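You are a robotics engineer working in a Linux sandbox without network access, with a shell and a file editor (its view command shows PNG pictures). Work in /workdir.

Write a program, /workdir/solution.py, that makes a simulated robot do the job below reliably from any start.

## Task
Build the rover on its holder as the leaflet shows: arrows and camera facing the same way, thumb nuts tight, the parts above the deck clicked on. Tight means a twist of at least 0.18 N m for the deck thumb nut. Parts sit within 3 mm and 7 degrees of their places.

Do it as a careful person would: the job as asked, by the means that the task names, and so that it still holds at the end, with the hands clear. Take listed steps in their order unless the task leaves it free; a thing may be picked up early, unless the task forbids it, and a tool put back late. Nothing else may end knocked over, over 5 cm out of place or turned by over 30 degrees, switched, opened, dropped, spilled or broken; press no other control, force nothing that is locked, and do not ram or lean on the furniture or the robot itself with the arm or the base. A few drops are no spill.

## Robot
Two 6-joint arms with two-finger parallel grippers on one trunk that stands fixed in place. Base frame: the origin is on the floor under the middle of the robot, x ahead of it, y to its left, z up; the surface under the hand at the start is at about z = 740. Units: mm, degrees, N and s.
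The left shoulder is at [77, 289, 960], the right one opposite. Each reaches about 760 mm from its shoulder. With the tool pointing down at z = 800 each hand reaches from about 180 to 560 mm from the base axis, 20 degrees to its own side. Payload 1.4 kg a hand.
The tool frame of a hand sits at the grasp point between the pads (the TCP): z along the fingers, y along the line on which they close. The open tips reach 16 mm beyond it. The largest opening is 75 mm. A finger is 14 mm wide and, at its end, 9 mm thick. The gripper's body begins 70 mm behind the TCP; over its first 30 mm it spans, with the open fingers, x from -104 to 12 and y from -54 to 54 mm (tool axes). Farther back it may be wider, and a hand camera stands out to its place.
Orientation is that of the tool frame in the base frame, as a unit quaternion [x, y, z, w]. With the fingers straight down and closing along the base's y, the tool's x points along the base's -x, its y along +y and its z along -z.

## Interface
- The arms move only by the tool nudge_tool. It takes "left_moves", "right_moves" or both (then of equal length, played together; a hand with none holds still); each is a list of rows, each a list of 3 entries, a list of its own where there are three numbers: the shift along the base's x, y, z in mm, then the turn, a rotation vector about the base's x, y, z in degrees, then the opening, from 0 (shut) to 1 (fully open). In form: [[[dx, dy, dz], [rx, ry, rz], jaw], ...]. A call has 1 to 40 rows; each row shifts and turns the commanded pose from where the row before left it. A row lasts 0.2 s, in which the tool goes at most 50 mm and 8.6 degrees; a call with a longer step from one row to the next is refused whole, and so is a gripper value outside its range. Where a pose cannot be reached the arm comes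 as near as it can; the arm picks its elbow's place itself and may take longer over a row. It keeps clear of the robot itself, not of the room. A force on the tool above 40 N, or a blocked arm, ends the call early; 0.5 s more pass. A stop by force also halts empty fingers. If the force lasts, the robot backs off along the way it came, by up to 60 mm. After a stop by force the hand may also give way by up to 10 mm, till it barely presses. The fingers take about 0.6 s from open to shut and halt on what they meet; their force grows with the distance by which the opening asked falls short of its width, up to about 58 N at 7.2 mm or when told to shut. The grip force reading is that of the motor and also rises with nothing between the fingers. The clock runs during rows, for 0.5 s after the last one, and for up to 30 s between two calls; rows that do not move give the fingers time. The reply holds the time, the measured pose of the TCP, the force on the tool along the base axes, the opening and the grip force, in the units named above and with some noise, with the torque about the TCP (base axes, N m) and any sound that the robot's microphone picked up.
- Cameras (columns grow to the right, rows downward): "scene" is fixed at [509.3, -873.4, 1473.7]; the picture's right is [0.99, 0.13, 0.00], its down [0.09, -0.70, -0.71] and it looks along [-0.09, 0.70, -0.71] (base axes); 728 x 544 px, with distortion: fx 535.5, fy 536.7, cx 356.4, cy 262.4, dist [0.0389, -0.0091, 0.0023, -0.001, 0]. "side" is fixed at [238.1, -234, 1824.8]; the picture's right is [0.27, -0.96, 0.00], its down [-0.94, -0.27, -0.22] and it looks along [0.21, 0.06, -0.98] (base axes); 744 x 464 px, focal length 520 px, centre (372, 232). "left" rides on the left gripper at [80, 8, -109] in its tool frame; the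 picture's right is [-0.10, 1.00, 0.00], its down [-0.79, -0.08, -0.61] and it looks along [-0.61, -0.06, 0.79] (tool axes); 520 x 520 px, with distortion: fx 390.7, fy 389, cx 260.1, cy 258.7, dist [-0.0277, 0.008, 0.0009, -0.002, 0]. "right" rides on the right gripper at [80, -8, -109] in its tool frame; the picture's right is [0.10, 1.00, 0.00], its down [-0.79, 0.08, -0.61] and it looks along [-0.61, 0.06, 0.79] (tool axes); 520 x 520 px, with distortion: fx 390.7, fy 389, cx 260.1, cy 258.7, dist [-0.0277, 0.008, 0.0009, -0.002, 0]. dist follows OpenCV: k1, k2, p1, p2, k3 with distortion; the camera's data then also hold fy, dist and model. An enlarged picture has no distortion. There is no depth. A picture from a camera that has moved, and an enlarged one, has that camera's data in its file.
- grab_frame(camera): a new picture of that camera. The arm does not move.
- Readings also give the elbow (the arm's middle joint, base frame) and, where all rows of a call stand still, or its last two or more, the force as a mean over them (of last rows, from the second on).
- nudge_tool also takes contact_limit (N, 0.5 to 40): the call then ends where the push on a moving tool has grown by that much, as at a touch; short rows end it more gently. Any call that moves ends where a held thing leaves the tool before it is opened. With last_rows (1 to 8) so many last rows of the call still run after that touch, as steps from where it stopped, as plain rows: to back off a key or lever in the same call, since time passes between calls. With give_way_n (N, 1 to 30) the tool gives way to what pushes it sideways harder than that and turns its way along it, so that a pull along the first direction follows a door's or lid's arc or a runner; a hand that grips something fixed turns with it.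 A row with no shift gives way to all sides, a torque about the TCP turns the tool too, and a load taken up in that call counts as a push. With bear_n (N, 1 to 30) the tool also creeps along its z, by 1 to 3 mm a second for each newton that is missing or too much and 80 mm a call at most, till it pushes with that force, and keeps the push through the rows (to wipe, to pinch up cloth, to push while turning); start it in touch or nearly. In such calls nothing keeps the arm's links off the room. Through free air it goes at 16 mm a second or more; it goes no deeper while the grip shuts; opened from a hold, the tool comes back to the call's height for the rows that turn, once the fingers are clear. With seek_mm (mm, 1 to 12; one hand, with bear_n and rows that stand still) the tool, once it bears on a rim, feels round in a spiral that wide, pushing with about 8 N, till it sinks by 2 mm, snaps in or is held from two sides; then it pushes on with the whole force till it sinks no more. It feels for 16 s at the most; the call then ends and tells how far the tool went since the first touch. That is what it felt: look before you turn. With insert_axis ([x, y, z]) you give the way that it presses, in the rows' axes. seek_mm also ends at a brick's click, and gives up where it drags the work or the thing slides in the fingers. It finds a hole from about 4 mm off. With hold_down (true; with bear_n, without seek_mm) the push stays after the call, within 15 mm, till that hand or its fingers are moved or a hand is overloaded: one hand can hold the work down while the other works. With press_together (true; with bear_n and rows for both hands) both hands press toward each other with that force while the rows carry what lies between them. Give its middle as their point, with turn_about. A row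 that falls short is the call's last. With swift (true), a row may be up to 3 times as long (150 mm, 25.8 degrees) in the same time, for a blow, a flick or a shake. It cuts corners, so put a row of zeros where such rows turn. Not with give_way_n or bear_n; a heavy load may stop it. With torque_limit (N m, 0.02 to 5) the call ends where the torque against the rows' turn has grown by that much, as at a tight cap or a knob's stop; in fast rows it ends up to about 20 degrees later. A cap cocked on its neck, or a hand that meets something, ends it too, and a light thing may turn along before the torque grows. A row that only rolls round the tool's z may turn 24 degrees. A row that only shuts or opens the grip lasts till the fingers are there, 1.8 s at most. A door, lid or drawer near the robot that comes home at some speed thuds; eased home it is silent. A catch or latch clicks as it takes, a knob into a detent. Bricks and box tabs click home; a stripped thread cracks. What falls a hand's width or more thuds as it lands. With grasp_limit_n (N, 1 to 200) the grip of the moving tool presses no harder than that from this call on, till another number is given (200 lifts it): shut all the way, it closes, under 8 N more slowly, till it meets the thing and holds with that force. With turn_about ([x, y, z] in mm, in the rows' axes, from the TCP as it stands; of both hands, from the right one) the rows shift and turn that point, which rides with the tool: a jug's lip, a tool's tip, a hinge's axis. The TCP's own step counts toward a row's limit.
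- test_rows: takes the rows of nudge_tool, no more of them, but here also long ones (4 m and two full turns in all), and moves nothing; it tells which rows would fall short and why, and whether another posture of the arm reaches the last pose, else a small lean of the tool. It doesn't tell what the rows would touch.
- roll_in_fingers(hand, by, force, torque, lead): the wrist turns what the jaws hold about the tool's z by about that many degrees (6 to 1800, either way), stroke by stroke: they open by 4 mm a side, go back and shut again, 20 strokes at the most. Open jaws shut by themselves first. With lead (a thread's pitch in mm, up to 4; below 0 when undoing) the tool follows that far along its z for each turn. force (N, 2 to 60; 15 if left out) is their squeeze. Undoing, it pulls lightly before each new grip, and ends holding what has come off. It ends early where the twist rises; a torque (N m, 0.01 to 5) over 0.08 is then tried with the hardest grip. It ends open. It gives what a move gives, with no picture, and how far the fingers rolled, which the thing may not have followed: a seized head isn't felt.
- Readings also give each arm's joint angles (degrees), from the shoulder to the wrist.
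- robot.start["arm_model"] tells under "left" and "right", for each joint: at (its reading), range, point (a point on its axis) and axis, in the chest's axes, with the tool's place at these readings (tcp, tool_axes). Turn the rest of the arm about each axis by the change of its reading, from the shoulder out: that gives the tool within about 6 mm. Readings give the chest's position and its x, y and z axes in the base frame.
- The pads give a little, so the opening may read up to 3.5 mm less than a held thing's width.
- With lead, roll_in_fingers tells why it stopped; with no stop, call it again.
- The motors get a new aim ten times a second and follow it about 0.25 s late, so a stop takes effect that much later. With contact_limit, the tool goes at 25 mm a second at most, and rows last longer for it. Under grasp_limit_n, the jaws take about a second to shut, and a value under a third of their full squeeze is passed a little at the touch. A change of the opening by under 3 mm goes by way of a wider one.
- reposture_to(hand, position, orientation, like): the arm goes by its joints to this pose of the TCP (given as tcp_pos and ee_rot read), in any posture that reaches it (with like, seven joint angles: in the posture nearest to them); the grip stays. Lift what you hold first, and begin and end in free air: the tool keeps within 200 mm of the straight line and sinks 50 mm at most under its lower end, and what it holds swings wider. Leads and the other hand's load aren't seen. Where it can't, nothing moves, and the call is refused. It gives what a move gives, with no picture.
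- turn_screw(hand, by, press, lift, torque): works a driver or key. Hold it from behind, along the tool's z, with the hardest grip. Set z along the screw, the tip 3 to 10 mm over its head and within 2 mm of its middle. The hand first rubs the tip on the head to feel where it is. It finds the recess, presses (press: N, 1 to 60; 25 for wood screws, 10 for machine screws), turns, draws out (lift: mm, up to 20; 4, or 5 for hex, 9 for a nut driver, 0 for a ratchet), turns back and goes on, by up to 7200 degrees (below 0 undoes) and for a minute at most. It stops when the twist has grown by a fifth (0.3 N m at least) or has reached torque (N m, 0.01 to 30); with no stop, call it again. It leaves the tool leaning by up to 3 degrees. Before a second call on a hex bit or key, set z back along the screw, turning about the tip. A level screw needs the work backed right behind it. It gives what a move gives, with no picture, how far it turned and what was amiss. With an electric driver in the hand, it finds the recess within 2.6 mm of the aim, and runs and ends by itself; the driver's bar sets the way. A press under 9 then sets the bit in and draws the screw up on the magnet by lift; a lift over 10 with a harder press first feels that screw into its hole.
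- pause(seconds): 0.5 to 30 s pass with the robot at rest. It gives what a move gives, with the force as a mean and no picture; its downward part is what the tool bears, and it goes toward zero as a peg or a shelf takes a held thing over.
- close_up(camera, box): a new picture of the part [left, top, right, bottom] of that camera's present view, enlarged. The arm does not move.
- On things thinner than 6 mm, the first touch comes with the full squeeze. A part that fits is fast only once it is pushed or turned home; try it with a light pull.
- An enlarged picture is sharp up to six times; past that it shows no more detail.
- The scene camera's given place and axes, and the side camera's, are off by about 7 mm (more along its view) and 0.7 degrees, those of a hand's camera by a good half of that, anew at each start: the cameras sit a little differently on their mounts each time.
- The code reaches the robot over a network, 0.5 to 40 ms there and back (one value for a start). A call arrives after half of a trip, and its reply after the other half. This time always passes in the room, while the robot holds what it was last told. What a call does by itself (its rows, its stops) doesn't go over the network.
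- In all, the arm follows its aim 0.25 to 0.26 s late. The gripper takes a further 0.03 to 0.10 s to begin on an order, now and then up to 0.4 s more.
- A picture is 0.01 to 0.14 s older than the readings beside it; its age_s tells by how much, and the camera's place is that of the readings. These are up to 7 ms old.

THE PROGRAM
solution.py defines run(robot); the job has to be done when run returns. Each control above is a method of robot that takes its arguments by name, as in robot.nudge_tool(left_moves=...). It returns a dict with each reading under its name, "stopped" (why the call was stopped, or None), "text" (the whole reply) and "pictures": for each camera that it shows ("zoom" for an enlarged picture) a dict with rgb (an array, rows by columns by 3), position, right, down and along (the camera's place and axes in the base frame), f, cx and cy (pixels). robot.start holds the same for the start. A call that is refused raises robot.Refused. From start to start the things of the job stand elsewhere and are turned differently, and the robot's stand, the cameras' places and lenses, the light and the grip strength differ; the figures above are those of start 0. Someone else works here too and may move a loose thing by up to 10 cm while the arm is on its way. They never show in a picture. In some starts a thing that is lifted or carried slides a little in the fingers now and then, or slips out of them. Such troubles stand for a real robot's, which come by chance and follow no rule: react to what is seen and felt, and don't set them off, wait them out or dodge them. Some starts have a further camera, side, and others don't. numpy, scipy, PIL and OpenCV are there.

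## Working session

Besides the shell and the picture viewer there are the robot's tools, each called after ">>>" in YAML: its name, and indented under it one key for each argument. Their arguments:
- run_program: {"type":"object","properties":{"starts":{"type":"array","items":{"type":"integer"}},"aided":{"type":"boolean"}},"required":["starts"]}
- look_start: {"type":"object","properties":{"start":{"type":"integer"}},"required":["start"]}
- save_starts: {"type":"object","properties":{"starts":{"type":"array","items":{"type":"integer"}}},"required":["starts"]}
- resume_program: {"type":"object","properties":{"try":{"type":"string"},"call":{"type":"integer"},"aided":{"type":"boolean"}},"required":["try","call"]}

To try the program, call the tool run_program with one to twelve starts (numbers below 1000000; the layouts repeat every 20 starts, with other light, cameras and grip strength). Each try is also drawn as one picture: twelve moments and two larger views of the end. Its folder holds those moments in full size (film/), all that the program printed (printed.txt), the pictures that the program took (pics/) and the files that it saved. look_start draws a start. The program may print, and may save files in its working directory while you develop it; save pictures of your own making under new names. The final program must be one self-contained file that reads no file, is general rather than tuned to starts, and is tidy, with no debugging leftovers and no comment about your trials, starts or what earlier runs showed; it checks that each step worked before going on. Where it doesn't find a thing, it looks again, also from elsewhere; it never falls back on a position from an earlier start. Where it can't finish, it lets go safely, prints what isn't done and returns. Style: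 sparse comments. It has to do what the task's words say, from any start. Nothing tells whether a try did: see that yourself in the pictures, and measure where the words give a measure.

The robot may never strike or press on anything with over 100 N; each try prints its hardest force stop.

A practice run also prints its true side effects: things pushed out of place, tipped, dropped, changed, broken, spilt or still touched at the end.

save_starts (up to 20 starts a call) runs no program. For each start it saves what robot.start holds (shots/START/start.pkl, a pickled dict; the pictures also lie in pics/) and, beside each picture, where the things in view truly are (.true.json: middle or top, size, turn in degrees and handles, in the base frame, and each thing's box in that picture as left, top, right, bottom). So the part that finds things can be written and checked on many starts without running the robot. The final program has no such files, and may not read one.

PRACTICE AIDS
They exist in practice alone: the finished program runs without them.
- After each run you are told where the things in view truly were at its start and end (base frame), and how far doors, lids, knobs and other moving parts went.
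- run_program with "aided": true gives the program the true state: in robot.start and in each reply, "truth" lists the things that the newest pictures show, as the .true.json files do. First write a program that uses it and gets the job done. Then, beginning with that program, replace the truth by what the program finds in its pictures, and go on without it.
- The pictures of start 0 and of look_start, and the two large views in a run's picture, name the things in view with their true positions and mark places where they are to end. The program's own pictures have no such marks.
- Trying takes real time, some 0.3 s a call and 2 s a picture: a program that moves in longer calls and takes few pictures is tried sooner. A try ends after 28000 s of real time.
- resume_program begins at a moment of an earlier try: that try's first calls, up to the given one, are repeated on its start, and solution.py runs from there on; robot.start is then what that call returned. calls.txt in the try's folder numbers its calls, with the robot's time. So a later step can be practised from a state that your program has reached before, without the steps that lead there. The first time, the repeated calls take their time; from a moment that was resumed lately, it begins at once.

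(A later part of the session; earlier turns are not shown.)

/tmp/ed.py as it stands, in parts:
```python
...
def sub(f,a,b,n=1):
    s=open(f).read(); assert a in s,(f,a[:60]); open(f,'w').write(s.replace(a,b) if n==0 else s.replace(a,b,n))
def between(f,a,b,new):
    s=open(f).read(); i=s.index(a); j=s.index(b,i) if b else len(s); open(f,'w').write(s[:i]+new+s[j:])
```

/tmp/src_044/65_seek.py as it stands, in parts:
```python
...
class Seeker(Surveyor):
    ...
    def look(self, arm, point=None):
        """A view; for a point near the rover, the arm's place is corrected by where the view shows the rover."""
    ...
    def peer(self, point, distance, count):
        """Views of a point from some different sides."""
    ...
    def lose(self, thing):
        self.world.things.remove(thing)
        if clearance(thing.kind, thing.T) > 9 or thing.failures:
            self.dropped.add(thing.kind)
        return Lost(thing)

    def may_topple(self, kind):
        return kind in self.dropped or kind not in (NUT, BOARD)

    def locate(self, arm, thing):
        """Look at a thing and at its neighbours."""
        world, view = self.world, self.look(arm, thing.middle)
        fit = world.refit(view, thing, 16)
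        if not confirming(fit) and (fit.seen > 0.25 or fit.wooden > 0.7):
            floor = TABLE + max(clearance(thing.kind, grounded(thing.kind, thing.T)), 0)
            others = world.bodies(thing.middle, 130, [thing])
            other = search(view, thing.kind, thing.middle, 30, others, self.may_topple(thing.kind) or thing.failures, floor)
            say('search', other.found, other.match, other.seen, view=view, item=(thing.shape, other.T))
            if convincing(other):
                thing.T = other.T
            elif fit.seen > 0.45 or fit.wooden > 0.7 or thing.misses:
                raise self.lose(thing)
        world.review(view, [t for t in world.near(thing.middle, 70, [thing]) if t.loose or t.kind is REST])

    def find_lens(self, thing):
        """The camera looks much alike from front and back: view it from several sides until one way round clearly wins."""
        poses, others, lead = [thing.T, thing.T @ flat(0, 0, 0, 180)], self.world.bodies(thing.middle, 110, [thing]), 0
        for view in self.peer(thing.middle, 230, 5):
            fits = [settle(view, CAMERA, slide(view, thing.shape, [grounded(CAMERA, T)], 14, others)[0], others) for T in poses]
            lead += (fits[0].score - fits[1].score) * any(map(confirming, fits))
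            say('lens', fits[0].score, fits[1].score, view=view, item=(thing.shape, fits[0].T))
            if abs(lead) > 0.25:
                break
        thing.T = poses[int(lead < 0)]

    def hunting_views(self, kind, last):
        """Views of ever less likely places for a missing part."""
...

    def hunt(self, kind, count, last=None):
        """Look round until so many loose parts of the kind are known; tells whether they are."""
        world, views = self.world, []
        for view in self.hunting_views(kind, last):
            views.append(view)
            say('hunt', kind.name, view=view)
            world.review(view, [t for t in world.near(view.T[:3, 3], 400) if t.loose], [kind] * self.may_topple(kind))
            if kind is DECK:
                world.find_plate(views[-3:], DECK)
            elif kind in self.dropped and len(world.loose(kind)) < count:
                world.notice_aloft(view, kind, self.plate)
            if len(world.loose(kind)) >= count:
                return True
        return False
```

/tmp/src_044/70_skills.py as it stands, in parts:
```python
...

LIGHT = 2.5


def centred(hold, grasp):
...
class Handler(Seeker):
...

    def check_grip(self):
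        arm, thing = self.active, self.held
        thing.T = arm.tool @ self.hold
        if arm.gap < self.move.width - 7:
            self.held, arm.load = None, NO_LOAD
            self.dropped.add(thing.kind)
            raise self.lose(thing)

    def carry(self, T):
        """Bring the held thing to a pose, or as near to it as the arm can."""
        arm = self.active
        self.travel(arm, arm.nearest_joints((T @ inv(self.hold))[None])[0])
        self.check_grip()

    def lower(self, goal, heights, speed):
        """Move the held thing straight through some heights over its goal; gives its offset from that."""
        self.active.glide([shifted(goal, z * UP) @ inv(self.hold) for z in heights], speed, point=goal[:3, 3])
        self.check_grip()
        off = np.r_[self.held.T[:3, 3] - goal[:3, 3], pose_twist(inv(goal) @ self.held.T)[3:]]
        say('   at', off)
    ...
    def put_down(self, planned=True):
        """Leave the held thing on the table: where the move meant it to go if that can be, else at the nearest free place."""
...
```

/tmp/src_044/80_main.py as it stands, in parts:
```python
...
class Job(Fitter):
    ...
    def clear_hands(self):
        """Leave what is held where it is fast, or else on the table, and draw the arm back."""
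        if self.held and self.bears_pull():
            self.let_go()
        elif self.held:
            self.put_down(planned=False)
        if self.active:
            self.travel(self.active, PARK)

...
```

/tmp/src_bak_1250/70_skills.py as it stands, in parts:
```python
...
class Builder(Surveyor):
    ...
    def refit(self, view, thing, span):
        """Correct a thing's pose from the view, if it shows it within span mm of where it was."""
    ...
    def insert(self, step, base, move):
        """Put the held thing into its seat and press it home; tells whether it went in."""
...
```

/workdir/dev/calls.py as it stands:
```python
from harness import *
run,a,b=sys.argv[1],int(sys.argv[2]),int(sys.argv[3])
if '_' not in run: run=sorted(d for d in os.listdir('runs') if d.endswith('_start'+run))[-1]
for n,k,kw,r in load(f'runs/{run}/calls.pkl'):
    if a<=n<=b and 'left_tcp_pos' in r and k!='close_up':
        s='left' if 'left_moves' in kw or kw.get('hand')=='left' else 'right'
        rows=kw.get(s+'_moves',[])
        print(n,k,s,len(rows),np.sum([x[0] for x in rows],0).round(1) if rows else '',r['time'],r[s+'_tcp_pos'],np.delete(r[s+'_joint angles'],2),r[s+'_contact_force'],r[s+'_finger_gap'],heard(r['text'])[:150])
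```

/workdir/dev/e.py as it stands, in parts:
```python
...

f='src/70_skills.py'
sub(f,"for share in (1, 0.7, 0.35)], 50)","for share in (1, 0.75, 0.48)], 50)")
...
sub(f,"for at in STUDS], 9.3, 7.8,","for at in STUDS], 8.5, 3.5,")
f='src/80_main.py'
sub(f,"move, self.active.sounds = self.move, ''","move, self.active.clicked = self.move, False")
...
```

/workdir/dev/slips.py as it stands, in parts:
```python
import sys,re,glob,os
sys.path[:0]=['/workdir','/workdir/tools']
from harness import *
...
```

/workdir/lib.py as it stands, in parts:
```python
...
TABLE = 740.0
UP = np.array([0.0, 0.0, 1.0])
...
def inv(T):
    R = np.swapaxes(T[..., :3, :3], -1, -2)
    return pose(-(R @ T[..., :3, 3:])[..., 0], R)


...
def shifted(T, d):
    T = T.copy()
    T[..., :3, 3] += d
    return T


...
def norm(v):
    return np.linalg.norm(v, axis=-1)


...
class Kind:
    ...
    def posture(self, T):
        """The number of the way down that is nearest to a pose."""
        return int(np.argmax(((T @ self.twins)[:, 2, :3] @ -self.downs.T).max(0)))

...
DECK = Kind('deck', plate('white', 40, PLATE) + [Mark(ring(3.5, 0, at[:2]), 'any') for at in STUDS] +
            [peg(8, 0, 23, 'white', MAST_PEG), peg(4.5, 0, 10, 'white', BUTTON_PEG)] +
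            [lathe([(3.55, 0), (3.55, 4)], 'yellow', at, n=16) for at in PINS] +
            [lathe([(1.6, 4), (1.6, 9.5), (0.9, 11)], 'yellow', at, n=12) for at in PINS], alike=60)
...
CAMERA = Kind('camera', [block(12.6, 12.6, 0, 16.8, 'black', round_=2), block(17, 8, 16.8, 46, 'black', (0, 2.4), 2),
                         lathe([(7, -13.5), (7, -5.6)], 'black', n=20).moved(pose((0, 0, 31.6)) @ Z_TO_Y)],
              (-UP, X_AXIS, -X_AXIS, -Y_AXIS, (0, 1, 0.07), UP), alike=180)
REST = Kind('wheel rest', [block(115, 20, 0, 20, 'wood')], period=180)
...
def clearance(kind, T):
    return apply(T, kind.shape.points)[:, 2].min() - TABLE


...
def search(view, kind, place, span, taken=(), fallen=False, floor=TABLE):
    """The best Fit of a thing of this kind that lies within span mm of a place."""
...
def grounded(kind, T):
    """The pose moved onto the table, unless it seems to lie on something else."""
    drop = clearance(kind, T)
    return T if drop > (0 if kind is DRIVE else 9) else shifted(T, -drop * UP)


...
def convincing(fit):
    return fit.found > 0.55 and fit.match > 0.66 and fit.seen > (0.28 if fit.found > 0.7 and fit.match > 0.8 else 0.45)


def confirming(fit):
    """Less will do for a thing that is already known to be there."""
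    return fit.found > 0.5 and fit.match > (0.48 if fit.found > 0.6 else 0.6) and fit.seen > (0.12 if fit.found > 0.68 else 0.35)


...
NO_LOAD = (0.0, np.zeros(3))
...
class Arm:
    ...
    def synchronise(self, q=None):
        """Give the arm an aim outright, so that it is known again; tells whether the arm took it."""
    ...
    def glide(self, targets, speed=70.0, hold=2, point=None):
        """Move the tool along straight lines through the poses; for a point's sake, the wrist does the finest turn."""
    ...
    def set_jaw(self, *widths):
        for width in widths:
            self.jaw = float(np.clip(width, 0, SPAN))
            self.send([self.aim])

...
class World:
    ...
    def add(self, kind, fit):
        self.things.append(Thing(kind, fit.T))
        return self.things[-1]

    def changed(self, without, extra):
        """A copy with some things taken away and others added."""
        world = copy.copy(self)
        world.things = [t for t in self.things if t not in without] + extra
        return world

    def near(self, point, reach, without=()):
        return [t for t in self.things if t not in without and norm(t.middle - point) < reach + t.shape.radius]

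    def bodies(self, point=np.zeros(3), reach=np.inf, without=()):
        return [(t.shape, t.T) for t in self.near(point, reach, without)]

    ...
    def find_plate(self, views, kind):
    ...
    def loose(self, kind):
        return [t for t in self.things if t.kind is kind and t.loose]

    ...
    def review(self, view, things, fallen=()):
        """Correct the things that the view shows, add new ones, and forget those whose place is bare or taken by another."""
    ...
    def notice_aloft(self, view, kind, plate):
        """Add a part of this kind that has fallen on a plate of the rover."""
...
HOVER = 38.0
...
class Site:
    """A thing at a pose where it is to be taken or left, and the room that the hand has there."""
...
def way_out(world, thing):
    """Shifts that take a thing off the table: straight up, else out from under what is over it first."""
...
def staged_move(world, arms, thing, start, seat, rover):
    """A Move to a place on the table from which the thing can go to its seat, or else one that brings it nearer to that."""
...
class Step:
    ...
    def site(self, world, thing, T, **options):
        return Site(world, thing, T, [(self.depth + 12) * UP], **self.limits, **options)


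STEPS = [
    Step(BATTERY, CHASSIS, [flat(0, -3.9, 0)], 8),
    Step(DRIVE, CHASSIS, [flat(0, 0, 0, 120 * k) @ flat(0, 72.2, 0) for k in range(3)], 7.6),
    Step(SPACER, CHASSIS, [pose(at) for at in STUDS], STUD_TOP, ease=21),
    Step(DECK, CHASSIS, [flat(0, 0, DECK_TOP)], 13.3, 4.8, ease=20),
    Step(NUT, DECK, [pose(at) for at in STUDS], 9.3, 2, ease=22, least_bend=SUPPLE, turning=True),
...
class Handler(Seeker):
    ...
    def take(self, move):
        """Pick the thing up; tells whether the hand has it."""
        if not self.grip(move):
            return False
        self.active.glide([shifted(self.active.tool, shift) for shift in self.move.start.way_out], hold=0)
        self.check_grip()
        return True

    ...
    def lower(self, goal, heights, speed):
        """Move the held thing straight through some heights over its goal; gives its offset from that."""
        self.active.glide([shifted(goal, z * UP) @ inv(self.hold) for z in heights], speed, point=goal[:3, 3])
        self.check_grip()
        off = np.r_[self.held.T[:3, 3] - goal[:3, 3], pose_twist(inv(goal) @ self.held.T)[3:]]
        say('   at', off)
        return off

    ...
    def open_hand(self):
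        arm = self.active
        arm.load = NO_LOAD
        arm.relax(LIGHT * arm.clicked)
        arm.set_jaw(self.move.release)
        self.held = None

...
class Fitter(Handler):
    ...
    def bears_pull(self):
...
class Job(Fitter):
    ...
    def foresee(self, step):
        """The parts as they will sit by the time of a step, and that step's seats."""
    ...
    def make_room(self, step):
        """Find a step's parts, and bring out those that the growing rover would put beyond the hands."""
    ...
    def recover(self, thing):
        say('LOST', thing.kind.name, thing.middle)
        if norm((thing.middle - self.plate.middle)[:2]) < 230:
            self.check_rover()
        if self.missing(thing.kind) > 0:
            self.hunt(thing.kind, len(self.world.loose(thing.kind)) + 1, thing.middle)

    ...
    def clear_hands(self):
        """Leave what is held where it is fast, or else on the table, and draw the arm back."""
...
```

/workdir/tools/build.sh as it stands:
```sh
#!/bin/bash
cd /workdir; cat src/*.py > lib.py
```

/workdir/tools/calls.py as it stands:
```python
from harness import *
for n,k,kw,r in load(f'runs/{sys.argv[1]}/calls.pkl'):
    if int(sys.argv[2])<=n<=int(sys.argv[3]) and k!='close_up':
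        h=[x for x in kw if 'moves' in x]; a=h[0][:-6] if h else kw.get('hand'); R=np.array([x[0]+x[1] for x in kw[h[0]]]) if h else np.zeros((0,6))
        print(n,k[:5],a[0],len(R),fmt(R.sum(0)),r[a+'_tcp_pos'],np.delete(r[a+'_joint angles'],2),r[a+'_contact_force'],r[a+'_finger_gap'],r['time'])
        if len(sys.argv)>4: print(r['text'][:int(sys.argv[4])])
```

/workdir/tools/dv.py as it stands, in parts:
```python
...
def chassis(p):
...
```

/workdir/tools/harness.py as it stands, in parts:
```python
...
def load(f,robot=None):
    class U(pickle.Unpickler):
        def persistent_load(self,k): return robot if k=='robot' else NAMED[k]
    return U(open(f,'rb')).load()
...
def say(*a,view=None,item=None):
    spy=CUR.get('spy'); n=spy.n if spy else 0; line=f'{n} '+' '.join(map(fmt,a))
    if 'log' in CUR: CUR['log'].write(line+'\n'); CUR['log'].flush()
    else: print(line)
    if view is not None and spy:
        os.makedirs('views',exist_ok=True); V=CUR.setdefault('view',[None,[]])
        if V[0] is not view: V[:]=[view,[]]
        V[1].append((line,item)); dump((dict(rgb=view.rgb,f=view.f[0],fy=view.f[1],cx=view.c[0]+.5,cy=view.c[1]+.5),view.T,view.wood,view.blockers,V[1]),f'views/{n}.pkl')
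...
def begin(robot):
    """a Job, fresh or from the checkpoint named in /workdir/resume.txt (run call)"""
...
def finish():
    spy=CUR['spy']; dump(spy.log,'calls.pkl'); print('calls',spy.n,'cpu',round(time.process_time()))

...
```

```bash
cd /workdir; sed -n 108,192p src/50_plan.py; cat > dev/gaps.py <<'E'
from harness import *
import re,glob
for run in sorted(os.listdir('runs')):
    if not re.match(r'0(3[4-9]|4)',run) or not os.path.exists(f'runs/{run}/calls.pkl') or not os.path.exists(f'runs/{run}/say.txt'): continue
    lost={int(l.split()[0]):l.split('LOST')[1].split('[')[0] for l in open(f'runs/{run}/say.txt') if ' LOST ' in l}
    if not lost: continue
    calls=load(f'runs/{run}/calls.pkl'); last=None; hist=[]
    for n,k,kw,r in calls:
        if k=='nudge_tool':
            s='left' if 'left_moves' in kw else 'right'; jaw=kw[s+'_moves'][-1][2]; last=(s,jaw)
        if last and last[0]+'_finger_gap' in r: hist.append(r[last[0]+'_finger_gap'])
        if n in lost and last[1]==0 and max(hist[-6:])>5 and k!='close_up': print(run,n,lost[n],k,hist[-5:])
E
./py dev/gaps.py
```

```text
class Site:
    """A thing at a pose where it is to be taken or left, and the room that the hand has there."""

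    def __init__(self, world, thing, T, way_out=(HOVER * UP,), favoured=None, grasps=None, turning=False, **limits):
        self.thing, self.T, self.way_out = thing, T, np.array(way_out)
        self.favoured, self.turning, self.limits = favoured, turning, limits
        self.grasps = grasps or grasps_of(thing.kind)
        self.least = 0.3 if grasps else 1.5
        self.tools, middle = T @ self.grasps.poses, apply(T, thing.shape.centre)
        self.fine, self.coarse = world.points(middle, 125, 5, [thing]), world.points(middle, 420, 12, [thing])
        self.with_own = np.vstack([self.fine, apply(T, thing.shape.cloud(5))])
        self.blind = 0 if grasps or clearance(thing.kind, T) > 22 else blindness(world, thing, T, self.tools)
        self.efforts, self.rated = {}, {}

    def effort(self, arm):
        if arm not in self.efforts:
            cost = effort(arm, self.tools, self.way_out[-1, 2], **self.limits) + self.blind
            if self.turning:
                ahead = np.cumprod([np.roll(cost < np.inf, k, 0) for k in range(17)], 0).sum(0)
                cost += np.where(ahead > 3, 1.6 * ramp(-ahead, -17, -3) ** 2, np.inf)
            cost += sum(0.7 * resembles(tool, self.tools) for tool in self.thing.failures)
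            if self.favoured is not None:
                cost += 0.4 * turned_from(self.favoured, self.tools)
            self.efforts[arm] = cost
        return self.efforts[arm]

    def rate(self, arm, sort):
        """The cheapest use of one sort of grasp here: cost, twin, opening, and the way by which the empty hand comes."""
        if (arm, sort) not in self.rated:
            base, best = self.effort(arm)[:, sort], (np.inf, 0, 0, None)
            for twin in np.argsort(base):
                if base[twin] >= best[0] - 0.05:
                    break
                room, opening, way = self.room(arm, self.tools[twin, sort], self.grasps.widths[sort])
                cost = base[twin] + 1.5 * ramp(-room, -8, 0) ** 2
                if room > self.least and cost < best[0]:
                    best = (cost, twin, opening, way)
            self.rated[arm, sort] = best
        return self.rated[arm, sort]

    def room(self, arm, tool, width):
        shut = hand_room(tool[None], width, self.fine, self.coarse)[0]
        best = (-np.inf, 0, None)
        if shut < self.least:
            return best
        path = np.vstack([np.linspace(a, b, 4)[1:] for a, b in zip([np.zeros(3), *self.way_out], self.way_out)])
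        shut = min(shut, hand_room(pose(tool[:3, 3] + path, tool[:3, :3]), width, self.fine, self.coarse).min(),
                   link_room(arm, arm.rough_joints(tool[None]), np.vstack([CHEST[:1], self.coarse]))[0])
        for spare, way in itertools.product((17, 9), (HOVER * UP, -HOVER * tool[:3, 2])):
            opening = min(width + spare, SPAN)
            tools = pose(tool[:3, 3] + np.linspace(0, 1, 5)[:, None] * way, tool[:3, :3])
            room = min(shut, hand_room(tools, opening, self.with_own, self.coarse).min())
            if room > best[0] + 0.5 and leeway(arm.rough_joints(tools[-1])) > 0.5:
                best = (room, opening, way)
            if best[0] >= min(shut, 6.5):
                break
        return best


class Move:
    """One way to take a thing from one site and leave it at another with the same grasp."""

    def __init__(self, arm, sort, start, end):
        self.arm, self.thing, self.start, self.end = arm, start.thing, start, end
        self.cost, twin, self.opening, self.way_in = start.rate(arm, sort)
        self.grasp, self.width = start.grasps.poses[twin, sort], start.grasps.widths[sort]
        if self.cost < np.inf:
            self.cost += start.grasps.costs[sort] + self.end_at(end, sort, self.grasp)

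    def end_at(self, site, sort, grasp):
        """Leave the thing at this site, if the hand has room there; gives the cost."""
        cost, twin, release, way_back = site.rate(self.arm, sort)
        if cost < np.inf:
            self.end, self.goal, self.release, self.way_back = site, site.tools[twin, sort] @ inv(grasp), release, way_back
        return cost


def best_move(arms, start, end, limit=np.inf):
    """The cheapest Move between two sites that costs less than the limit, if there is one."""
    base = np.array([start.effort(arm).min(0) + end.effort(arm).min(0) + start.grasps.costs for arm in arms])
    best = None
    for k, sort in zip(*np.unravel_index(np.argsort(base, None), base.shape)):
        if base[k, sort] >= limit - 0.05:
036_start121 125  wheel drive  reposture_to [62.2, 61.9, 43.8, 0.1, 0.1]
036_start122 123  wheel drive  reposture_to [62.0, 62.0, 44.2, 0.0, 0.0]
036_start124 1306  camera  pause [0.1, 0.1, 0.1, 0.1, 0.1]
036_start129 106  wheel drive  reposture_to [62.3, 43.9, 43.9, 0.0, 0.0]
036_start129 659  deck  reposture_to [33.3, 15.2, 15.2, 0.2, 0.2]
036_start136 266  wheel drive  reposture_to [62.1, 43.9, 43.9, 0.0, 0.0]
037_start143 184  wheel drive  reposture_to [74.7, 65.2, 64.7, 0.0, 0.0]
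037_start143 270  spacer  reposture_to [15.9, 14.4, 14.4, 0.0, 0.0]
037_start152 175  battery  reposture_to [31.1, 31.1, 30.8, 0.0, 0.0]
037_start152 346  wheel drive  reposture_to [55.4, 54.7, 54.7, 0.0, 0.0]
037_start152 362  wheel drive  reposture_to [62.0, 44.7, 44.3, 0.1, 0.1]
037_start152 394  wheel drive  reposture_to [62.1, 46.1, 44.8, 0.0, 0.0]
037_start152 587  deck  reposture_to [32.7, 15.9, 15.4, 0.0, 0.0]
038_start166 243  wheel drive  reposture_to [45.1, 45.1, 43.8, 0.0, 0.0]
038_start166 400  deck  reposture_to [15.7, 15.1, 15.1, 0.0, 0.0]
038_start170 620  thumb nut  nudge_tool [44.2, 44.2, 27.3, 25.8, 0.0]
038_start170 929  camera  reposture_to [32.8, 32.8, 32.8, 0.2, 0.2]
039_start183 568  deck  reposture_to [14.9, 14.9, 14.9, 0.0, 0.0]
039_start187 237  wheel drive  reposture_to [61.8, 45.1, 44.1, 0.1, 0.1]
039_start192 125  wheel drive  reposture_to [44.9, 44.0, 44.0, 0.1, 0.1]
040_start181 310  deck  reposture_to [16.1, 15.3, 15.3, 0.1, 0.1]
040_start184 99  wheel drive  reposture_to [62.0, 45.1, 43.8, 0.3, 0.3]
040_start185 142  wheel drive  reposture_to [61.8, 45.0, 43.7, 0.0, 0.0]
040_start188 148  wheel drive  reposture_to [44.5, 43.6, 43.6, 0.0, 0.0]
040_start193 331  thumb nut  nudge_tool [44.3, 44.3, 27.5, 26.5, 4.7]
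040_start193 951  camera  reposture_to [40.5, 26.1, 25.2, 0.0, 0.0]
040_start194 445  thumb nut  reposture_to [44.2, 27.3, 26.2, 0.1, 0.1]
042_start200 88  battery  reposture_to [48.8, 32.0, 30.9, 0.1, 0.1]
042_start200 105  battery  reposture_to [31.8, 30.8, 30.8, 0.1, 0.1]
044_start220 495  thumb nut  reposture_to [26.0, 26.0, 26.0, 0.0, 0.0]
044_start224 73  battery  reposture_to [65.9, 65.1, 65.1, 0.0, 0.0]
044_start237 126  wheel drive  reposture_to [75.0, 65.6, 64.7, 0.2, 0.2]
044_start237 336  deck  reposture_to [15.8, 15.3, 15.3, 0.2, 0.2]
044_start310 982  camera  reposture_to [34.0, 33.1, 33.1, 0.1, 0.1]
044_start323 142  wheel drive  reposture_to [72.0, 55.6, 54.6, 0.0, 0.0]
046_start340 91  battery  reposture_to [48.3, 32.0, 30.9, 0.0, 0.0]
046_start346 261  wheel drive  reposture_to [72.1, 54.8, 54.5, 0.1, 0.1]
046_start347 82  camera  nudge_tool [25.4, 24.8, 24.8, 24.7, 16.8]
046_start347 197  wheel drive  reposture_to [74.7, 65.1, 64.7, 0.0, 0.0]
```

```bash
cd /workdir; cat > /tmp/e1.py <<'E'
import sys; sys.path.insert(0,'/workdir/tools'); from ed import *
between('70_skills.py','    def check_grip(self):','    def carry(self, T):','''    def check_grip(self):
        """Fingers that have closed in have lost the thing, or have it by a thinner part and must still set it down."""
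        arm, thing = self.active, self.held
        thing.T = arm.tool @ self.hold
        if arm.gap > self.move.width - 6:
            return
        self.dropped.add(thing.kind)
        self.move.width = arm.gap
        say('closed in', arm.gap)
        if arm.gap > THIN:
            arm.glide([shifted(arm.tool, HOVER * UP)])
            self.check_grip()
            self.put_down(planned=False)
        elif arm.gap > 2:
            arm.set_jaw(THIN + 4)
        self.held, arm.load = None, NO_LOAD
        raise self.lose(thing)

''')
sub('70_skills.py','LIGHT = 2.5\n','LIGHT = 2.5\nTHIN = 8.0\n')
between('65_seek.py','    def locate(self, arm, thing):','    def find_lens(self, thing):','''    def still_there(self, view, thing):
        """Correct a thing's pose by a view; tells whether it may be near where it was thought to be."""
        fit = self.world.refit(view, thing, 16)
        if confirming(fit) or fit.seen <= 0.25 and fit.wooden <= 0.7:
            return True
        floor = TABLE + max(clearance(thing.kind, grounded(thing.kind, thing.T)), 0)
        others = self.world.bodies(thing.middle, 130, [thing])
        other = search(view, thing.kind, thing.middle, 30, others, self.may_topple(thing.kind) or thing.failures, floor)
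        say('search', other.found, other.match, other.seen, view=view, item=(thing.shape, other.T))
        if convincing(other):
            thing.T = other.T
        return convincing(other) or not (fit.seen > 0.45 or fit.wooden > 0.7 or thing.misses)

    def locate(self, arm, thing):
        """Look at a thing and at its neighbours."""
        view = self.look(arm, thing.middle)
        if not self.still_there(view, thing):
            raise self.lose(thing)
        self.world.review(view, [t for t in self.world.near(thing.middle, 70, [thing]) if t.loose or t.kind is REST])

''')
between('65_seek.py','    def hunt(self, kind, count, last=None):','            if len(world.loose(kind)) >= count:\n                return True','''    def verify(self, things):
        """Look closely at the parts that seem to have fallen over: a shadow or a gap can look like one from afar."""
        for thing in things:
            views = self.peer(thing.middle, 240, 1) if thing.kind.posture(thing.T) else ()
            if not all(self.still_there(view, thing) for view in views):
                say('mirage', thing.kind.name, thing.middle)
                self.world.things.remove(thing)

    def hunt(self, kind, count, last=None):
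        """Look round until so many loose parts of the kind are known; tells whether they are."""
        world, views = self.world, []
        for view in self.hunting_views(kind, last):
            views.append(view)
            known = world.loose(kind)
            say('hunt', kind.name, view=view)
            world.review(view, [t for t in world.near(view.T[:3, 3], 400) if t.loose], [kind] * self.may_topple(kind))
            if kind is DECK:
                world.find_plate(views[-3:], DECK)
            elif kind in self.dropped and len(world.loose(kind)) < count:
                world.notice_aloft(view, kind, self.plate)
            self.verify([thing for thing in world.loose(kind) if thing not in known])
''')
E
cat tools/ed.py; python3 /tmp/e1.py; diff -r /tmp/src_044 src; cat tools/harness.py; cat /tmp/stub.py resume.txt; ls runs/046_start347/ck?[0-9].pkl
```

```text
import re
def sub(f,a,b,n=1):
    s=open(f).read(); assert a in s,(f,a[:60]); open(f,'w').write(s.replace(a,b) if n==0 else s.replace(a,b,n))
def between(f,a,b,new):
    s=open(f).read(); i=s.index(a); j=s.index(b,i) if b else len(s); open(f,'w').write(s[:i]+new+s[j:])
import sys,os,pickle,copyreg,time,json,traceback,io
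import lib
from lib import *
np.set_printoptions(suppress=True,precision=2,linewidth=170)
NAMED={k:v for k,v in vars(lib).items() if isinstance(v,Kind)}
NAMED.update({k+'.shape':v.shape for k,v in list(NAMED.items())})
IDS={id(v):k for k,v in NAMED.items()}
class Pk(pickle.Pickler):
    def persistent_id(self,o):
        if isinstance(o,Spy): return 'robot'
        return IDS.get(id(o))
def dump(o,f):
    with open(f,'wb') as h: Pk(h).dump(o)
def load(f,robot=None):
    class U(pickle.Unpickler):
        def persistent_load(self,k): return robot if k=='robot' else NAMED[k]
    return U(open(f,'rb')).load()
class Spy:
    def __init__(s,robot,n=0): s.r=robot; s.n=n; s.start=robot.start; s.Refused=robot.Refused; s.t=robot.start.get('time',0); s.log=[]
    def __getattr__(s,k):
        f=getattr(s.r,k)
        def g(**kw):
            if s.n>1450: raise SystemExit('dev budget')
            s.n+=1; r=f(**kw); s.t=r.get('time',s.t); s.last=r if 'left_tcp_pos' in r else s.last
            s.log.append((s.n,k,kw,{a:b for a,b in r.items() if a!='pictures'}))
            if k not in('close_up','grab_frame') and heard(r['text']): say(k,'TEXT',heard(r['text']))
            return r
        return g
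CUR={}
START=int(os.getcwd().split('start')[1]) if '_start' in os.getcwd() else None
def fmt(x):
    if isinstance(x,np.ndarray): return '['+' '.join(f'{v:.1f}' for v in x.ravel())+']'
    return f'{x:.2f}' if isinstance(x,(float,np.floating)) else str(x)
def say(*a,view=None,item=None):
    spy=CUR.get('spy'); n=spy.n if spy else 0; line=f'{n} '+' '.join(map(fmt,a))
    if 'log' in CUR: CUR['log'].write(line+'\n'); CUR['log'].flush()
    else: print(line)
    if view is not None and spy:
        os.makedirs('views',exist_ok=True); V=CUR.setdefault('view',[None,[]])
        if V[0] is not view: V[:]=[view,[]]
        V[1].append((line,item)); dump((dict(rgb=view.rgb,f=view.f[0],fy=view.f[1],cx=view.c[0]+.5,cy=view.c[1]+.5),view.T,view.wood,view.blockers,V[1]),f'views/{n}.pkl')
def checkpoint(job,step=None):
    if 'spy' in CUR: dump(job,f"ck{CUR['spy'].n}.pkl")
def heard(t): return ' '.join(l for l in t.split('\n') if not l.startswith(('left_','right_','left joints','right joints','time','chest','stops so')))[:400]
lib.traceback=traceback; lib.heard=heard; lib.say=say; lib.checkpoint=checkpoint
def getview(run,n):
    p,T,w,bl,items=load(f'/workdir/runs/{run}/views/{n}.pkl'); return View(p,T,w,bl),items
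def begin(robot):
    """a Job, fresh or from the checkpoint named in /workdir/resume.txt (run call)"""
    CUR['log']=open('say.txt','w')
    if robot.start['time']>0:
        run,n=[l.split() for l in open('/workdir/resume.txt') if l.split()[0].endswith(f'start{START}')][-1]; spy=CUR['spy']=Spy(robot,int(n)); f=f'/workdir/runs/{run}/ck{n}.pkl'
        if os.path.exists(f): job=load(f,spy)
        else:
            job=load(f"/tmp/w{run.split('start')[1]}.pkl",spy)
        job.__class__=Job; job.__dict__.setdefault('fitted',{}); job.__dict__.setdefault('held',None); job.__dict__.setdefault('hold',None)
        for a in job.arms:
            a.robot=spy; a.sound=None; a.read(robot.start); a.__dict__.pop('sag',None); a.__dict__.setdefault('load',(0.,np.zeros(3)))
    else:
        spy=CUR['spy']=Spy(robot); job=Job(spy); job.survey()
    return job
def finish():
    spy=CUR['spy']; dump(spy.log,'calls.pkl'); print('calls',spy.n,'cpu',round(time.process_time()))

lib.Arm.drift=np.zeros(3); lib.Surveyor.dropped=set()
lib.Arm.clicks=0
import sys; sys.path[:0]=['/workdir','/workdir/tools']
from harness import *
import resource
def run(robot):
    CUR['log']=open('say.txt','w'); spy=CUR['spy']=Spy(robot)
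    try: lib.run(spy)
    finally: finish(); print('rss',resource.getrusage(0).ru_maxrss//1024)
017_start0 54
017_start1 54
017_start3 54
017_start4 54
017_start6 54
017_start7 54
017_start10 54
017_start14 54
017_start18 54
runs/046_start347/ck59.pkl
runs/046_start347/ck66.pkl
runs/046_start347/ck86.pklTraceback (most recent call last):
  File "/tmp/e1.py", line 2, in <module>
    between('70_skills.py','    def check_grip(self):','    def carry(self, T):','''    def check_grip(self):
    ~~~~~~~^^^^^^^^^^^^^^^^^^^^^^^^^^^^^^^^^^^^^^^^^^^^^^^^^^^^^^^^^^^^^^^^^^^^^^^^^^^^^^^^^^^^^^^^^^^^^^^^^^
            """Fingers that have closed in have lost the thing, or have it by a thinner part and must still set it down."""
            ^^^^^^^^^^^^^^^^^^^^^^^^^^^^^^^^^^^^^^^^^^^^^^^^^^^^^^^^^^^^^^^^^^^^^^^^^^^^^^^^^^^^^^^^^^^^^^^^^^^^^^^^^^^^^^^
    ...<15 lines>...
    
    
    ''')
    ^^^^
  File "/workdir/tools/ed.py", line 5, in between
    s=open(f).read(); i=s.index(a); j=s.index(b,i) if b else len(s); open(f,'w').write(s[:i]+new+s[j:])
      ~~~~^^^
FileNotFoundError: [Errno 2] No such file or directory: '70_skills.py'
```

```bash
cd /workdir/src; python3 /tmp/e1.py; cd ..; diff -r /tmp/src_044 src | head -120; tools/build.sh; echo "046_start347 66" >> resume.txt; cat > solution.py <<'E'
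import sys; sys.path[:0]=['/workdir','/workdir/tools']
from harness import *
def run(robot):
    job=begin(robot)
    try:
        job.make_room(STEPS[-1])
        for t in job.world.loose(CAMERA): print('camera', t.middle, t.T[2,:3])
        job.clear_hands()
    finally: finish()
E
sed -n 60,70p runs/046_start347/calls.txt | cut -c1-150
```

```text
diff -r /tmp/src_044/65_seek.py src/65_seek.py
63a64,76
>     def still_there(self, view, thing):
>         """Correct a thing's pose by a view; tells whether it may be near where it was thought to be."""
>         fit = self.world.refit(view, thing, 16)
>         if confirming(fit) or fit.seen <= 0.25 and fit.wooden <= 0.7:
>             return True
>         floor = TABLE + max(clearance(thing.kind, grounded(thing.kind, thing.T)), 0)
>         others = self.world.bodies(thing.middle, 130, [thing])
>         other = search(view, thing.kind, thing.middle, 30, others, self.may_topple(thing.kind) or thing.failures, floor)
>         say('search', other.found, other.match, other.seen, view=view, item=(thing.shape, other.T))
>         if convincing(other):
>             thing.T = other.T
>         return convincing(other) or not (fit.seen > 0.45 or fit.wooden > 0.7 or thing.misses)
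> 
66,77c79,82
<         world, view = self.world, self.look(arm, thing.middle)
<         fit = world.refit(view, thing, 16)
<         if not confirming(fit) and (fit.seen > 0.25 or fit.wooden > 0.7):
<             floor = TABLE + max(clearance(thing.kind, grounded(thing.kind, thing.T)), 0)
<             others = world.bodies(thing.middle, 130, [thing])
<             other = search(view, thing.kind, thing.middle, 30, others, self.may_topple(thing.kind) or thing.failures, floor)
<             say('search', other.found, other.match, other.seen, view=view, item=(thing.shape, other.T))
<             if convincing(other):
<                 thing.T = other.T
<             elif fit.seen > 0.45 or fit.wooden > 0.7 or thing.misses:
<                 raise self.lose(thing)
<         world.review(view, [t for t in world.near(thing.middle, 70, [thing]) if t.loose or t.kind is REST])
---
>         view = self.look(arm, thing.middle)
>         if not self.still_there(view, thing):
>             raise self.lose(thing)
>         self.world.review(view, [t for t in self.world.near(thing.middle, 70, [thing]) if t.loose or t.kind is REST])
102a108,115
>     def verify(self, things):
>         """Look closely at the parts that seem to have fallen over: a shadow or a gap can look like one from afar."""
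>         for thing in things:
>             views = self.peer(thing.middle, 240, 1) if thing.kind.posture(thing.T) else ()
>             if not all(self.still_there(view, thing) for view in views):
>                 say('mirage', thing.kind.name, thing.middle)
>                 self.world.things.remove(thing)
> 
107a121
>             known = world.loose(kind)
113a128
>             self.verify([thing for thing in world.loose(kind) if thing not in known])
diff -r /tmp/src_044/70_skills.py src/70_skills.py
3a4
> THIN = 8.0
130a132
>         """Fingers that have closed in have lost the thing, or have it by a thinner part and must still set it down."""
133,136c135,147
<         if arm.gap < self.move.width - 7:
<             self.held, arm.load = None, NO_LOAD
<             self.dropped.add(thing.kind)
<             raise self.lose(thing)
---
>         if arm.gap > self.move.width - 6:
>             return
>         self.dropped.add(thing.kind)
>         self.move.width = arm.gap
>         say('closed in', arm.gap)
>         if arm.gap > THIN:
>             arm.glide([shifted(arm.tool, HOVER * UP)])
>             self.check_grip()
>             self.put_down(planned=False)
>         elif arm.gap > 2:
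>             arm.set_jaw(THIN + 4)
>         self.held, arm.load = None, NO_LOAD
>         raise self.lose(thing)
60 126.0 s reposture_to
61 128.5 s nudge_tool
62 128.6 s close_up
63 134.0 s nudge_tool
64 134.0 s close_up
65 137.7 s nudge_tool
66 137.7 s close_up
67 143.2 s nudge_tool
68 143.9 s reposture_to
69 148.9 s nudge_tool
70 148.9 s close_up
```

>>> resume_program:
  try: "046_start347"
  call: 66

```text
start 347: the program ran to its end; ended at 176 s after 20 calls; force stops 0; side effects: none; picture: runs/047_start347/film.png
truly, at the start (base frame, mm): wheel drive middle [638.0, 328.0, 762.0], turned -131.0 degrees; wheel drive middle [504.0, 151.0, 762.0], turned 146.0 degrees; wheel drive middle [759.0, 128.0, 762.0], turned -91.0 degrees; battery pack middle [452.0, 40.0, 752.0], turned -24.0 degrees; deck spacer middle [419.0, 320.0, 760.0], turned -102.0 degrees; deck spacer middle [354.0, 275.0, 760.0], turned -46.0 degrees; deck spacer middle [408.0, 150.0, 760.0], turned 97.0 degrees; rover deck middle [406.0, -397.0, 754.0], turned -88.0 degrees; deck thumb nut middle [533.0, 21.0, 747.0], turned -48.0 degrees; deck thumb nut middle [353.0, 179.0, 747.0], turned -105.0 degrees; deck thumb nut middle [527.0, 278.0, 747.0], turned 174.0 degrees; driver board middle [580.0, -331.0, 749.0], turned -83.0 degrees; camera mast middle [485.0, -591.0, 787.0], turned -149.0 degrees; mast camera middle [649.0, -63.0, 763.0], turned -116.0 degrees; stop button middle [641.0, -479.0, 755.0], turned -33.0 degrees; rover chassis middle [450.0, -130.0, 793.0], turned -90.0 degrees
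truly, at the end (base frame, mm): wheel drive middle [638.0, 328.0, 762.0], turned -131.0 degrees; wheel drive middle [504.0, 151.0, 762.0], turned 146.0 degrees; wheel drive middle [759.0, 128.0, 762.0], turned -91.0 degrees; battery pack middle [452.0, 40.0, 752.0], turned -24.0 degrees; deck spacer middle [419.0, 320.0, 760.0], turned -102.0 degrees; deck spacer middle [354.0, 275.0, 760.0], turned -46.0 degrees; deck spacer middle [408.0, 150.0, 760.0], turned 97.0 degrees; rover deck middle [406.0, -397.0, 754.0], turned -88.0 degrees; deck thumb nut middle [533.0, 21.0, 747.0], turned -48.0 degrees; deck thumb nut middle [353.0, 179.0, 747.0], turned -105.0 degrees; deck thumb nut middle [527.0, 278.0, 747.0], turned 174.0 degrees; driver board middle [580.0, -331.0, 749.0], turned -83.0 degrees; camera mast middle [485.0, -591.0, 787.0], turned -149.0 degrees; mast camera middle [363.0, 91.0, 763.0], turned -136.0 degrees; stop button middle [641.0, -479.0, 755.0], turned -33.0 degrees; rover chassis middle [450.0, -130.0, 793.0], turned -90.0 degrees
camera [363.22 110.79 763.  ] [-0.  0.  1.]
calls 86 cpu 3
```

```bash
cd /workdir; cat runs/047_start347/say.txt | cut -c1-200; ./py dev/calls.py 047_start347 76 90 | cut -c1-200
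```

```text
66 == aside camera [641.4 -65.9 762.4] right 3.98 [360.3 103.7 740.0] 137.30
70 refit camera [-0.7 -3.1 2.5 0.5 -0.7 1.1] 0.70 0.99 1.00
72 at grasp [11.4 -2.4 11.1 -2.7 -1.0 -1.6] 0.66 0.98 2.63
74 at grasp [-9.4 -4.7 -5.0 0.4 -0.5 -0.7] 0.75 0.99 1.70
76 at grasp [2.2 -0.9 -0.5 1.3 -0.7 1.7] 0.72 0.97 2.32
78 closed 1.00
81 hold [4.3 0.2 2.5 0.6 -0.9 -0.1] 0.80 0.97 0.99
82    at [3.2 6.8 1.9 -0.4 1.8 0.3]
77 nudge_tool right 1 [0. 0. 0.] 156.0 [646.4, -65.6, 784.8] [ 15.5  74.6  38.2  31.7  56.4 -38.2] [-6.0, -1.1, 0.1] 25.2 
78 nudge_tool right 1 [0. 0. 0.] 157.0 [646.8, -65.0, 785.1] [ 15.5  74.8  37.7  31.9  56.5 -38.2] [2.2, 1.5, 2.1] 24.9 
79 nudge_tool right 7 [10.6  3.5 82. ] 159.0 [651.5, -64.4, 837.8] [ 15.5  72.   32.1  38.9  56.4 -38.2] [0.3, -0.1, -0.6] 24.9 
80 nudge_tool right 19 [-303.7  153.4  -48.6] 163.5 [351.5, 93.5, 815.8] [ 54.8  32.1 113.8 -11.8  96.3   9. ] [0.1, 1.3, 1.5] 24.6 
82 nudge_tool right 10 [ -1.4  -1.3 -34.3] 166.2 [353.7, 96.5, 789.4] [ 54.5  36.7 115.2 -19.4  95.5   8.7] [-0.9, -1.7, 3.9] 24.6 
83 nudge_tool right 2 [ 5.6  8.7 19.6] 167.1 [354.8, 96.5, 790.4] [ 54.4  36.6 115.2 -19.3  95.4   8.7] [0.3, 0.5, 0.5] 24.6 
84 nudge_tool right 1 [0. 0. 0.] 168.1 [355.0, 96.3, 790.5] [ 54.4  36.6 115.2 -19.3  95.4   8.7] [-0.3, 0.3, 0.1] 41.0 
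85 nudge_tool right 8 [ 4.8  3.9 53.9] 170.2 [355.7, 96.9, 830.2] [ 54.4  30.6 113.4 -11.5  95.4   8.6] [0.1, 0.8, -2.2] 41.0 
86 nudge_tool right 24 [ -86.2 -549.9  140. ] 175.6 [272.0, -446.3, 978.0] [-29.7   4.9  99.9  75.2  90.  -30. ] [0.2, 1.3, -1.4] 41.0 
```

```bash
cd /workdir; cp runs/046_start347/ck66.pkl /tmp/w347.pkl; echo "046_start347 82" >> resume.txt; cat > solution.py <<'E'
import sys; sys.path[:0]=['/workdir','/workdir/tools']
from harness import *
def run(robot):
    job=begin(robot)
    try:
        thing=job.world.loose(CAMERA)[0]; step=STEPS[-1]
        parts, seats = job.foresee(step)
        later, start = job.world.changed([], parts), Site(job.world, thing, thing.T, way_out(job.world, thing))
        move = staged_move(later, job.arms, thing, start, step.site(later, thing, seats[0]), job.chassis.T)
        arm=job.active=move.arm; arm.jaw=0; arm.synchronise()
        job.held,job.move=thing,move; job.hold=job.sure_hold=inv(move.grasp)
        try: job.check_grip()
        except Lost as l: job.recover(l.thing)
        for t in job.world.loose(CAMERA): print('camera', t.middle, t.T[2,:3])
        job.clear_hands()
    finally: finish()
E
```

```text
(no output)
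```

>>> resume_program:
  try: "046_start347"
  call: 82

```text
start 347: the program ran to its end; ended at 181 s after 8 calls; force stops 0; side effects: none; picture: runs/048_start347/film.png
truly, at the start (base frame, mm): wheel drive middle [638.0, 328.0, 762.0], turned -131.0 degrees; wheel drive middle [504.0, 151.0, 762.0], turned 146.0 degrees; wheel drive middle [759.0, 128.0, 762.0], turned -91.0 degrees; battery pack middle [452.0, 40.0, 752.0], turned -24.0 degrees; deck spacer middle [419.0, 320.0, 760.0], turned -102.0 degrees; deck spacer middle [354.0, 275.0, 760.0], turned -46.0 degrees; deck spacer middle [408.0, 150.0, 760.0], turned 97.0 degrees; rover deck middle [406.0, -397.0, 754.0], turned -88.0 degrees; deck thumb nut middle [533.0, 21.0, 747.0], turned -48.0 degrees; deck thumb nut middle [353.0, 179.0, 747.0], turned -105.0 degrees; deck thumb nut middle [527.0, 278.0, 747.0], turned 174.0 degrees; driver board middle [580.0, -331.0, 749.0], turned -83.0 degrees; camera mast middle [485.0, -591.0, 787.0], turned -149.0 degrees; mast camera middle [649.0, -63.0, 763.0], turned -116.0 degrees; stop button middle [641.0, -479.0, 755.0], turned -33.0 degrees; rover chassis middle [450.0, -130.0, 793.0], turned -90.0 degrees
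truly, at the end (base frame, mm): wheel drive middle [638.0, 328.0, 762.0], turned -131.0 degrees; wheel drive middle [504.0, 151.0, 762.0], turned 146.0 degrees; wheel drive middle [759.0, 128.0, 762.0], turned -91.0 degrees; battery pack middle [452.0, 40.0, 752.0], turned -24.0 degrees; deck spacer middle [419.0, 320.0, 760.0], turned -102.0 degrees; deck spacer middle [354.0, 275.0, 760.0], turned -46.0 degrees; deck spacer middle [408.0, 150.0, 760.0], turned 97.0 degrees; rover deck middle [406.0, -397.0, 754.0], turned -88.0 degrees; deck thumb nut middle [533.0, 21.0, 747.0], turned -48.0 degrees; deck thumb nut middle [353.0, 179.0, 747.0], turned -105.0 degrees; deck thumb nut middle [527.0, 278.0, 747.0], turned 174.0 degrees; driver board middle [580.0, -331.0, 749.0], turned -83.0 degrees; camera mast middle [485.0, -591.0, 787.0], turned -149.0 degrees; mast camera middle [359.0, 88.0, 763.0], turned -136.0 degrees; stop button middle [641.0, -479.0, 755.0], turned -33.0 degrees; rover chassis middle [450.0, -130.0, 793.0], turned -90.0 degrees
camera [361.89 109.35 767.19] [ 0.   -0.01  1.  ]
calls 90 cpu 1
```

```bash
cd /workdir; cat runs/048_start347/say.txt | cut -c1-200; ./py dev/calls.py 048_start347 76 100 | cut -c1-200
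```

```text
85 pull 4.20 -2.90
83 reposture_to right 0  167.9 [352.9, 95.9, 788.4] [ 54.6  36.7 114.8 -18.1  95.4   8.8] [0.5, -0.9, 1.2] 24.8 
84 nudge_tool right 2 [0.6 0.1 0.7] 168.9 [353.3, 95.8, 788.6] [ 54.5  36.7 114.8 -18.2  95.4   8.7] [0.7, -0.3, 0.0] 24.8 
85 nudge_tool right 6 [ 4.1  5.  21.6] 170.6 [352.8, 93.7, 794.0] [ 54.4  35.6 114.6 -16.4  95.4   8.7] [0.6, -1.5, -2.9] 24.8 
86 nudge_tool right 2 [ -4.2  -7.2 -16. ] 171.6 [352.4, 93.6, 793.1] [ 54.4  35.7 114.7 -16.5  95.4   8.7] [0.5, 0.3, 0.1] 24.8 
87 nudge_tool right 2 [-0.4 -0.1 -0.9] 172.5 [352.3, 93.6, 793.0] [ 54.5  35.7 114.7 -16.5  95.4   8.7] [0.3, -0.2, -0.3] 24.8 
88 nudge_tool right 1 [0. 0. 0.] 173.5 [352.3, 93.5, 793.0] [ 54.5  35.7 114.7 -16.5  95.4   8.7] [-0.2, 0.2, 0.2] 40.9 
89 nudge_tool right 8 [ 3.3  3.9 52.5] 175.7 [352.5, 92.8, 830.6] [ 54.4  30.  113.1  -9.2  95.4   8.6] [0.2, -0.3, -1.1] 40.9 
90 nudge_tool right 23 [ -83.5 -547.   137.7] 180.8 [271.1, -447.5, 976.6] [-30.1   4.8 100.3  74.8  89.9 -30.3] [0.2, -0.2, -1.2] 40.9 
```

```bash
cd /workdir/src; python3 - <<'E'
import sys; sys.path.insert(0,'/workdir/tools'); from ed import *
sub('80_main.py',"        if self.held and self.bears_pull():\n","        if self.held and norm((self.held.T - self.move.goal)[:3, 3]) < 25 and self.bears_pull():\n")
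E
cd ..; tools/build.sh; echo "046_start347 66" >> resume.txt; cat > solution.py <<'E'
import sys; sys.path[:0]=['/workdir','/workdir/tools']
from harness import *
def run(robot):
    job=begin(robot)
    try:
        thing=job.world.loose(CAMERA)[0]; step=STEPS[-1]
        parts, seats = job.foresee(step)
        later, start = job.world.changed([], parts), Site(job.world, thing, thing.T, way_out(job.world, thing))
        move = staged_move(later, job.arms, thing, start, step.site(later, thing, seats[0]), job.chassis.T)
        job.take(move); arm=job.active; move=job.move
        job.carry(shifted(move.goal,30*UP)); job.lower(move.goal,(16,-7),30); job.open_hand(); job.held=thing
        arm.glide([shifted(arm.tool,11*UP)]); arm.set_jaw(0); arm.glide([shifted(arm.tool,8*UP)]); print('gap',arm.gap)
        try: job.check_grip()
        except Lost as l: job.recover(l.thing)
        for t in job.world.loose(CAMERA): print('camera', t.middle, t.T[2,:3])
        job.clear_hands()
    finally: finish()
E
```

```text
(no output)
```

>>> resume_program:
  try: "046_start347"
  call: 66

```text
start 347: the program ran to its end; ended at 184 s after 26 calls; force stops 0; side effects: none; picture: runs/049_start347/film.png
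truly, at the start (base frame, mm): wheel drive middle [638.0, 328.0, 762.0], turned -131.0 degrees; wheel drive middle [504.0, 151.0, 762.0], turned 146.0 degrees; wheel drive middle [759.0, 128.0, 762.0], turned -91.0 degrees; battery pack middle [452.0, 40.0, 752.0], turned -24.0 degrees; deck spacer middle [419.0, 320.0, 760.0], turned -102.0 degrees; deck spacer middle [354.0, 275.0, 760.0], turned -46.0 degrees; deck spacer middle [408.0, 150.0, 760.0], turned 97.0 degrees; rover deck middle [406.0, -397.0, 754.0], turned -88.0 degrees; deck thumb nut middle [533.0, 21.0, 747.0], turned -48.0 degrees; deck thumb nut middle [353.0, 179.0, 747.0], turned -105.0 degrees; deck thumb nut middle [527.0, 278.0, 747.0], turned 174.0 degrees; driver board middle [580.0, -331.0, 749.0], turned -83.0 degrees; camera mast middle [485.0, -591.0, 787.0], turned -149.0 degrees; mast camera middle [649.0, -63.0, 763.0], turned -116.0 degrees; stop button middle [641.0, -479.0, 755.0], turned -33.0 degrees; rover chassis middle [450.0, -130.0, 793.0], turned -90.0 degrees
truly, at the end (base frame, mm): wheel drive middle [638.0, 328.0, 762.0], turned -131.0 degrees; wheel drive middle [504.0, 151.0, 762.0], turned 146.0 degrees; wheel drive middle [759.0, 128.0, 762.0], turned -91.0 degrees; battery pack middle [452.0, 40.0, 752.0], turned -24.0 degrees; deck spacer middle [419.0, 320.0, 760.0], turned -102.0 degrees; deck spacer middle [354.0, 275.0, 760.0], turned -46.0 degrees; deck spacer middle [408.0, 150.0, 760.0], turned 97.0 degrees; rover deck middle [406.0, -397.0, 754.0], turned -88.0 degrees; deck thumb nut middle [533.0, 21.0, 747.0], turned -48.0 degrees; deck thumb nut middle [353.0, 179.0, 747.0], turned -105.0 degrees; deck thumb nut middle [527.0, 278.0, 747.0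], turned 174.0 degrees; driver board middle [580.0, -331.0, 749.0], turned -83.0 degrees; camera mast middle [485.0, -591.0, 787.0], turned -149.0 degrees; mast camera middle [357.0, 84.0, 763.0], turned -134.0 degrees; stop button middle [641.0, -479.0, 755.0], turned -33.0 degrees; rover chassis middle [450.0, -130.0, 793.0], turned -90.0 degrees
gap 24.4
camera [361.8  105.15 781.7 ] [-0.02 -0.01  1.  ]
calls 92 cpu 2
```

```bash
cd /workdir; cat runs/049_start347/say.txt | cut -c1-200; ./py dev/calls.py 049_start347 80 110 | cut -c1-200
```

```text
70 refit camera [-0.6 -3.2 2.6 0.4 -0.7 1.0] 0.71 0.99 1.00
72 at grasp [11.9 -3.1 11.1 -3.1 -1.0 -1.9] 0.65 0.98 2.88
74 at grasp [-1.9 -1.7 -0.8 -1.4 -0.8 -0.4] 0.70 0.98 2.31
76 closed 0.80
79    at [3.5 5.3 1.8 -1.0 1.6 -0.1]
86 pull 4.04 -1.60
80 nudge_tool right 2 [ 7.7  6.4 19.4] 165.0 [352.7, 94.3, 783.9] [ 54.6  37.3 116.1 -20.9  96.    9.3] [-0.9, -0.7, 1.9] 24.7 
81 nudge_tool right 1 [0. 0. 0.] 165.9 [352.8, 94.3, 784.0] [ 54.6  37.2 116.1 -20.9  96.1   9.3] [-0.9, 0.0, -1.1] 40.6 
82 nudge_tool right 6 [ 4.   5.5 26.6] 167.7 [353.1, 93.7, 795.5] [ 54.5  35.3 115.9 -18.6  96.    9.3] [0.0, 0.8, -1.9] 40.6 
83 nudge_tool right 1 [0. 0. 0.] 168.6 [352.9, 94.0, 795.7] [ 54.6  35.3 115.9 -18.6  96.1   9.3] [0.5, 1.0, 0.4] 24.4 
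84 nudge_tool right 6 [-0.4 -1.   7.4] 170.4 [352.4, 91.6, 802.1] [ 54.5  34.  115.8 -16.8  96.    9.3] [-0.2, -0.6, -1.8] 24.4 
85 nudge_tool right 2 [ -3.8  -6.8 -14.6] 171.4 [352.4, 91.4, 801.3] [ 54.4  34.  115.9 -16.9  96.    9.3] [0.3, 0.7, -0.9] 24.4 
86 nudge_tool right 6 [ 3.5  4.6 20.4] 173.1 [351.6, 89.6, 806.5] [ 54.4  33.  115.7 -15.1  96.    9.3] [0.3, -0.6, -1.6] 24.4 
87 nudge_tool right 2 [ -4.3  -6.6 -16. ] 174.1 [351.1, 89.8, 806.0] [ 54.5  33.1 115.7 -15.2  96.    9.3] [0.8, 0.8, 1.0] 24.4 
88 nudge_tool right 2 [-0.5  0.2 -0.5] 175.0 [350.7, 90.0, 805.8] [ 54.5  33.1 115.7 -15.2  96.    9.3] [0.8, 1.1, -0.1] 24.4 
89 nudge_tool right 1 [0. 0. 0.] 176.0 [350.6, 90.0, 805.8] [ 54.5  33.1 115.7 -15.2  96.    9.3] [-0.3, 0.8, 0.4] 40.6 
90 nudge_tool right 8 [ 2.7  3.9 52.3] 178.1 [350.3, 89.8, 844.2] [ 54.6  27.5 113.6  -7.4  96.    9.2] [0.6, 0.5, -1.1] 40.6 
91 reposture_to right 0  178.9 [350.5, 89.8, 844.3] [ 54.5  27.5 113.6  -7.4  96.    9.2] [-0.1, 0.5, -1.3] 40.6 
92 nudge_tool right 23 [ -81.5 -543.1  125. ] 184.1 [272.0, -446.9, 979.4] [-29.8   4.7  99.8  75.2  90.1 -29.9] [0.3, 1.5, -0.9] 40.6 
```

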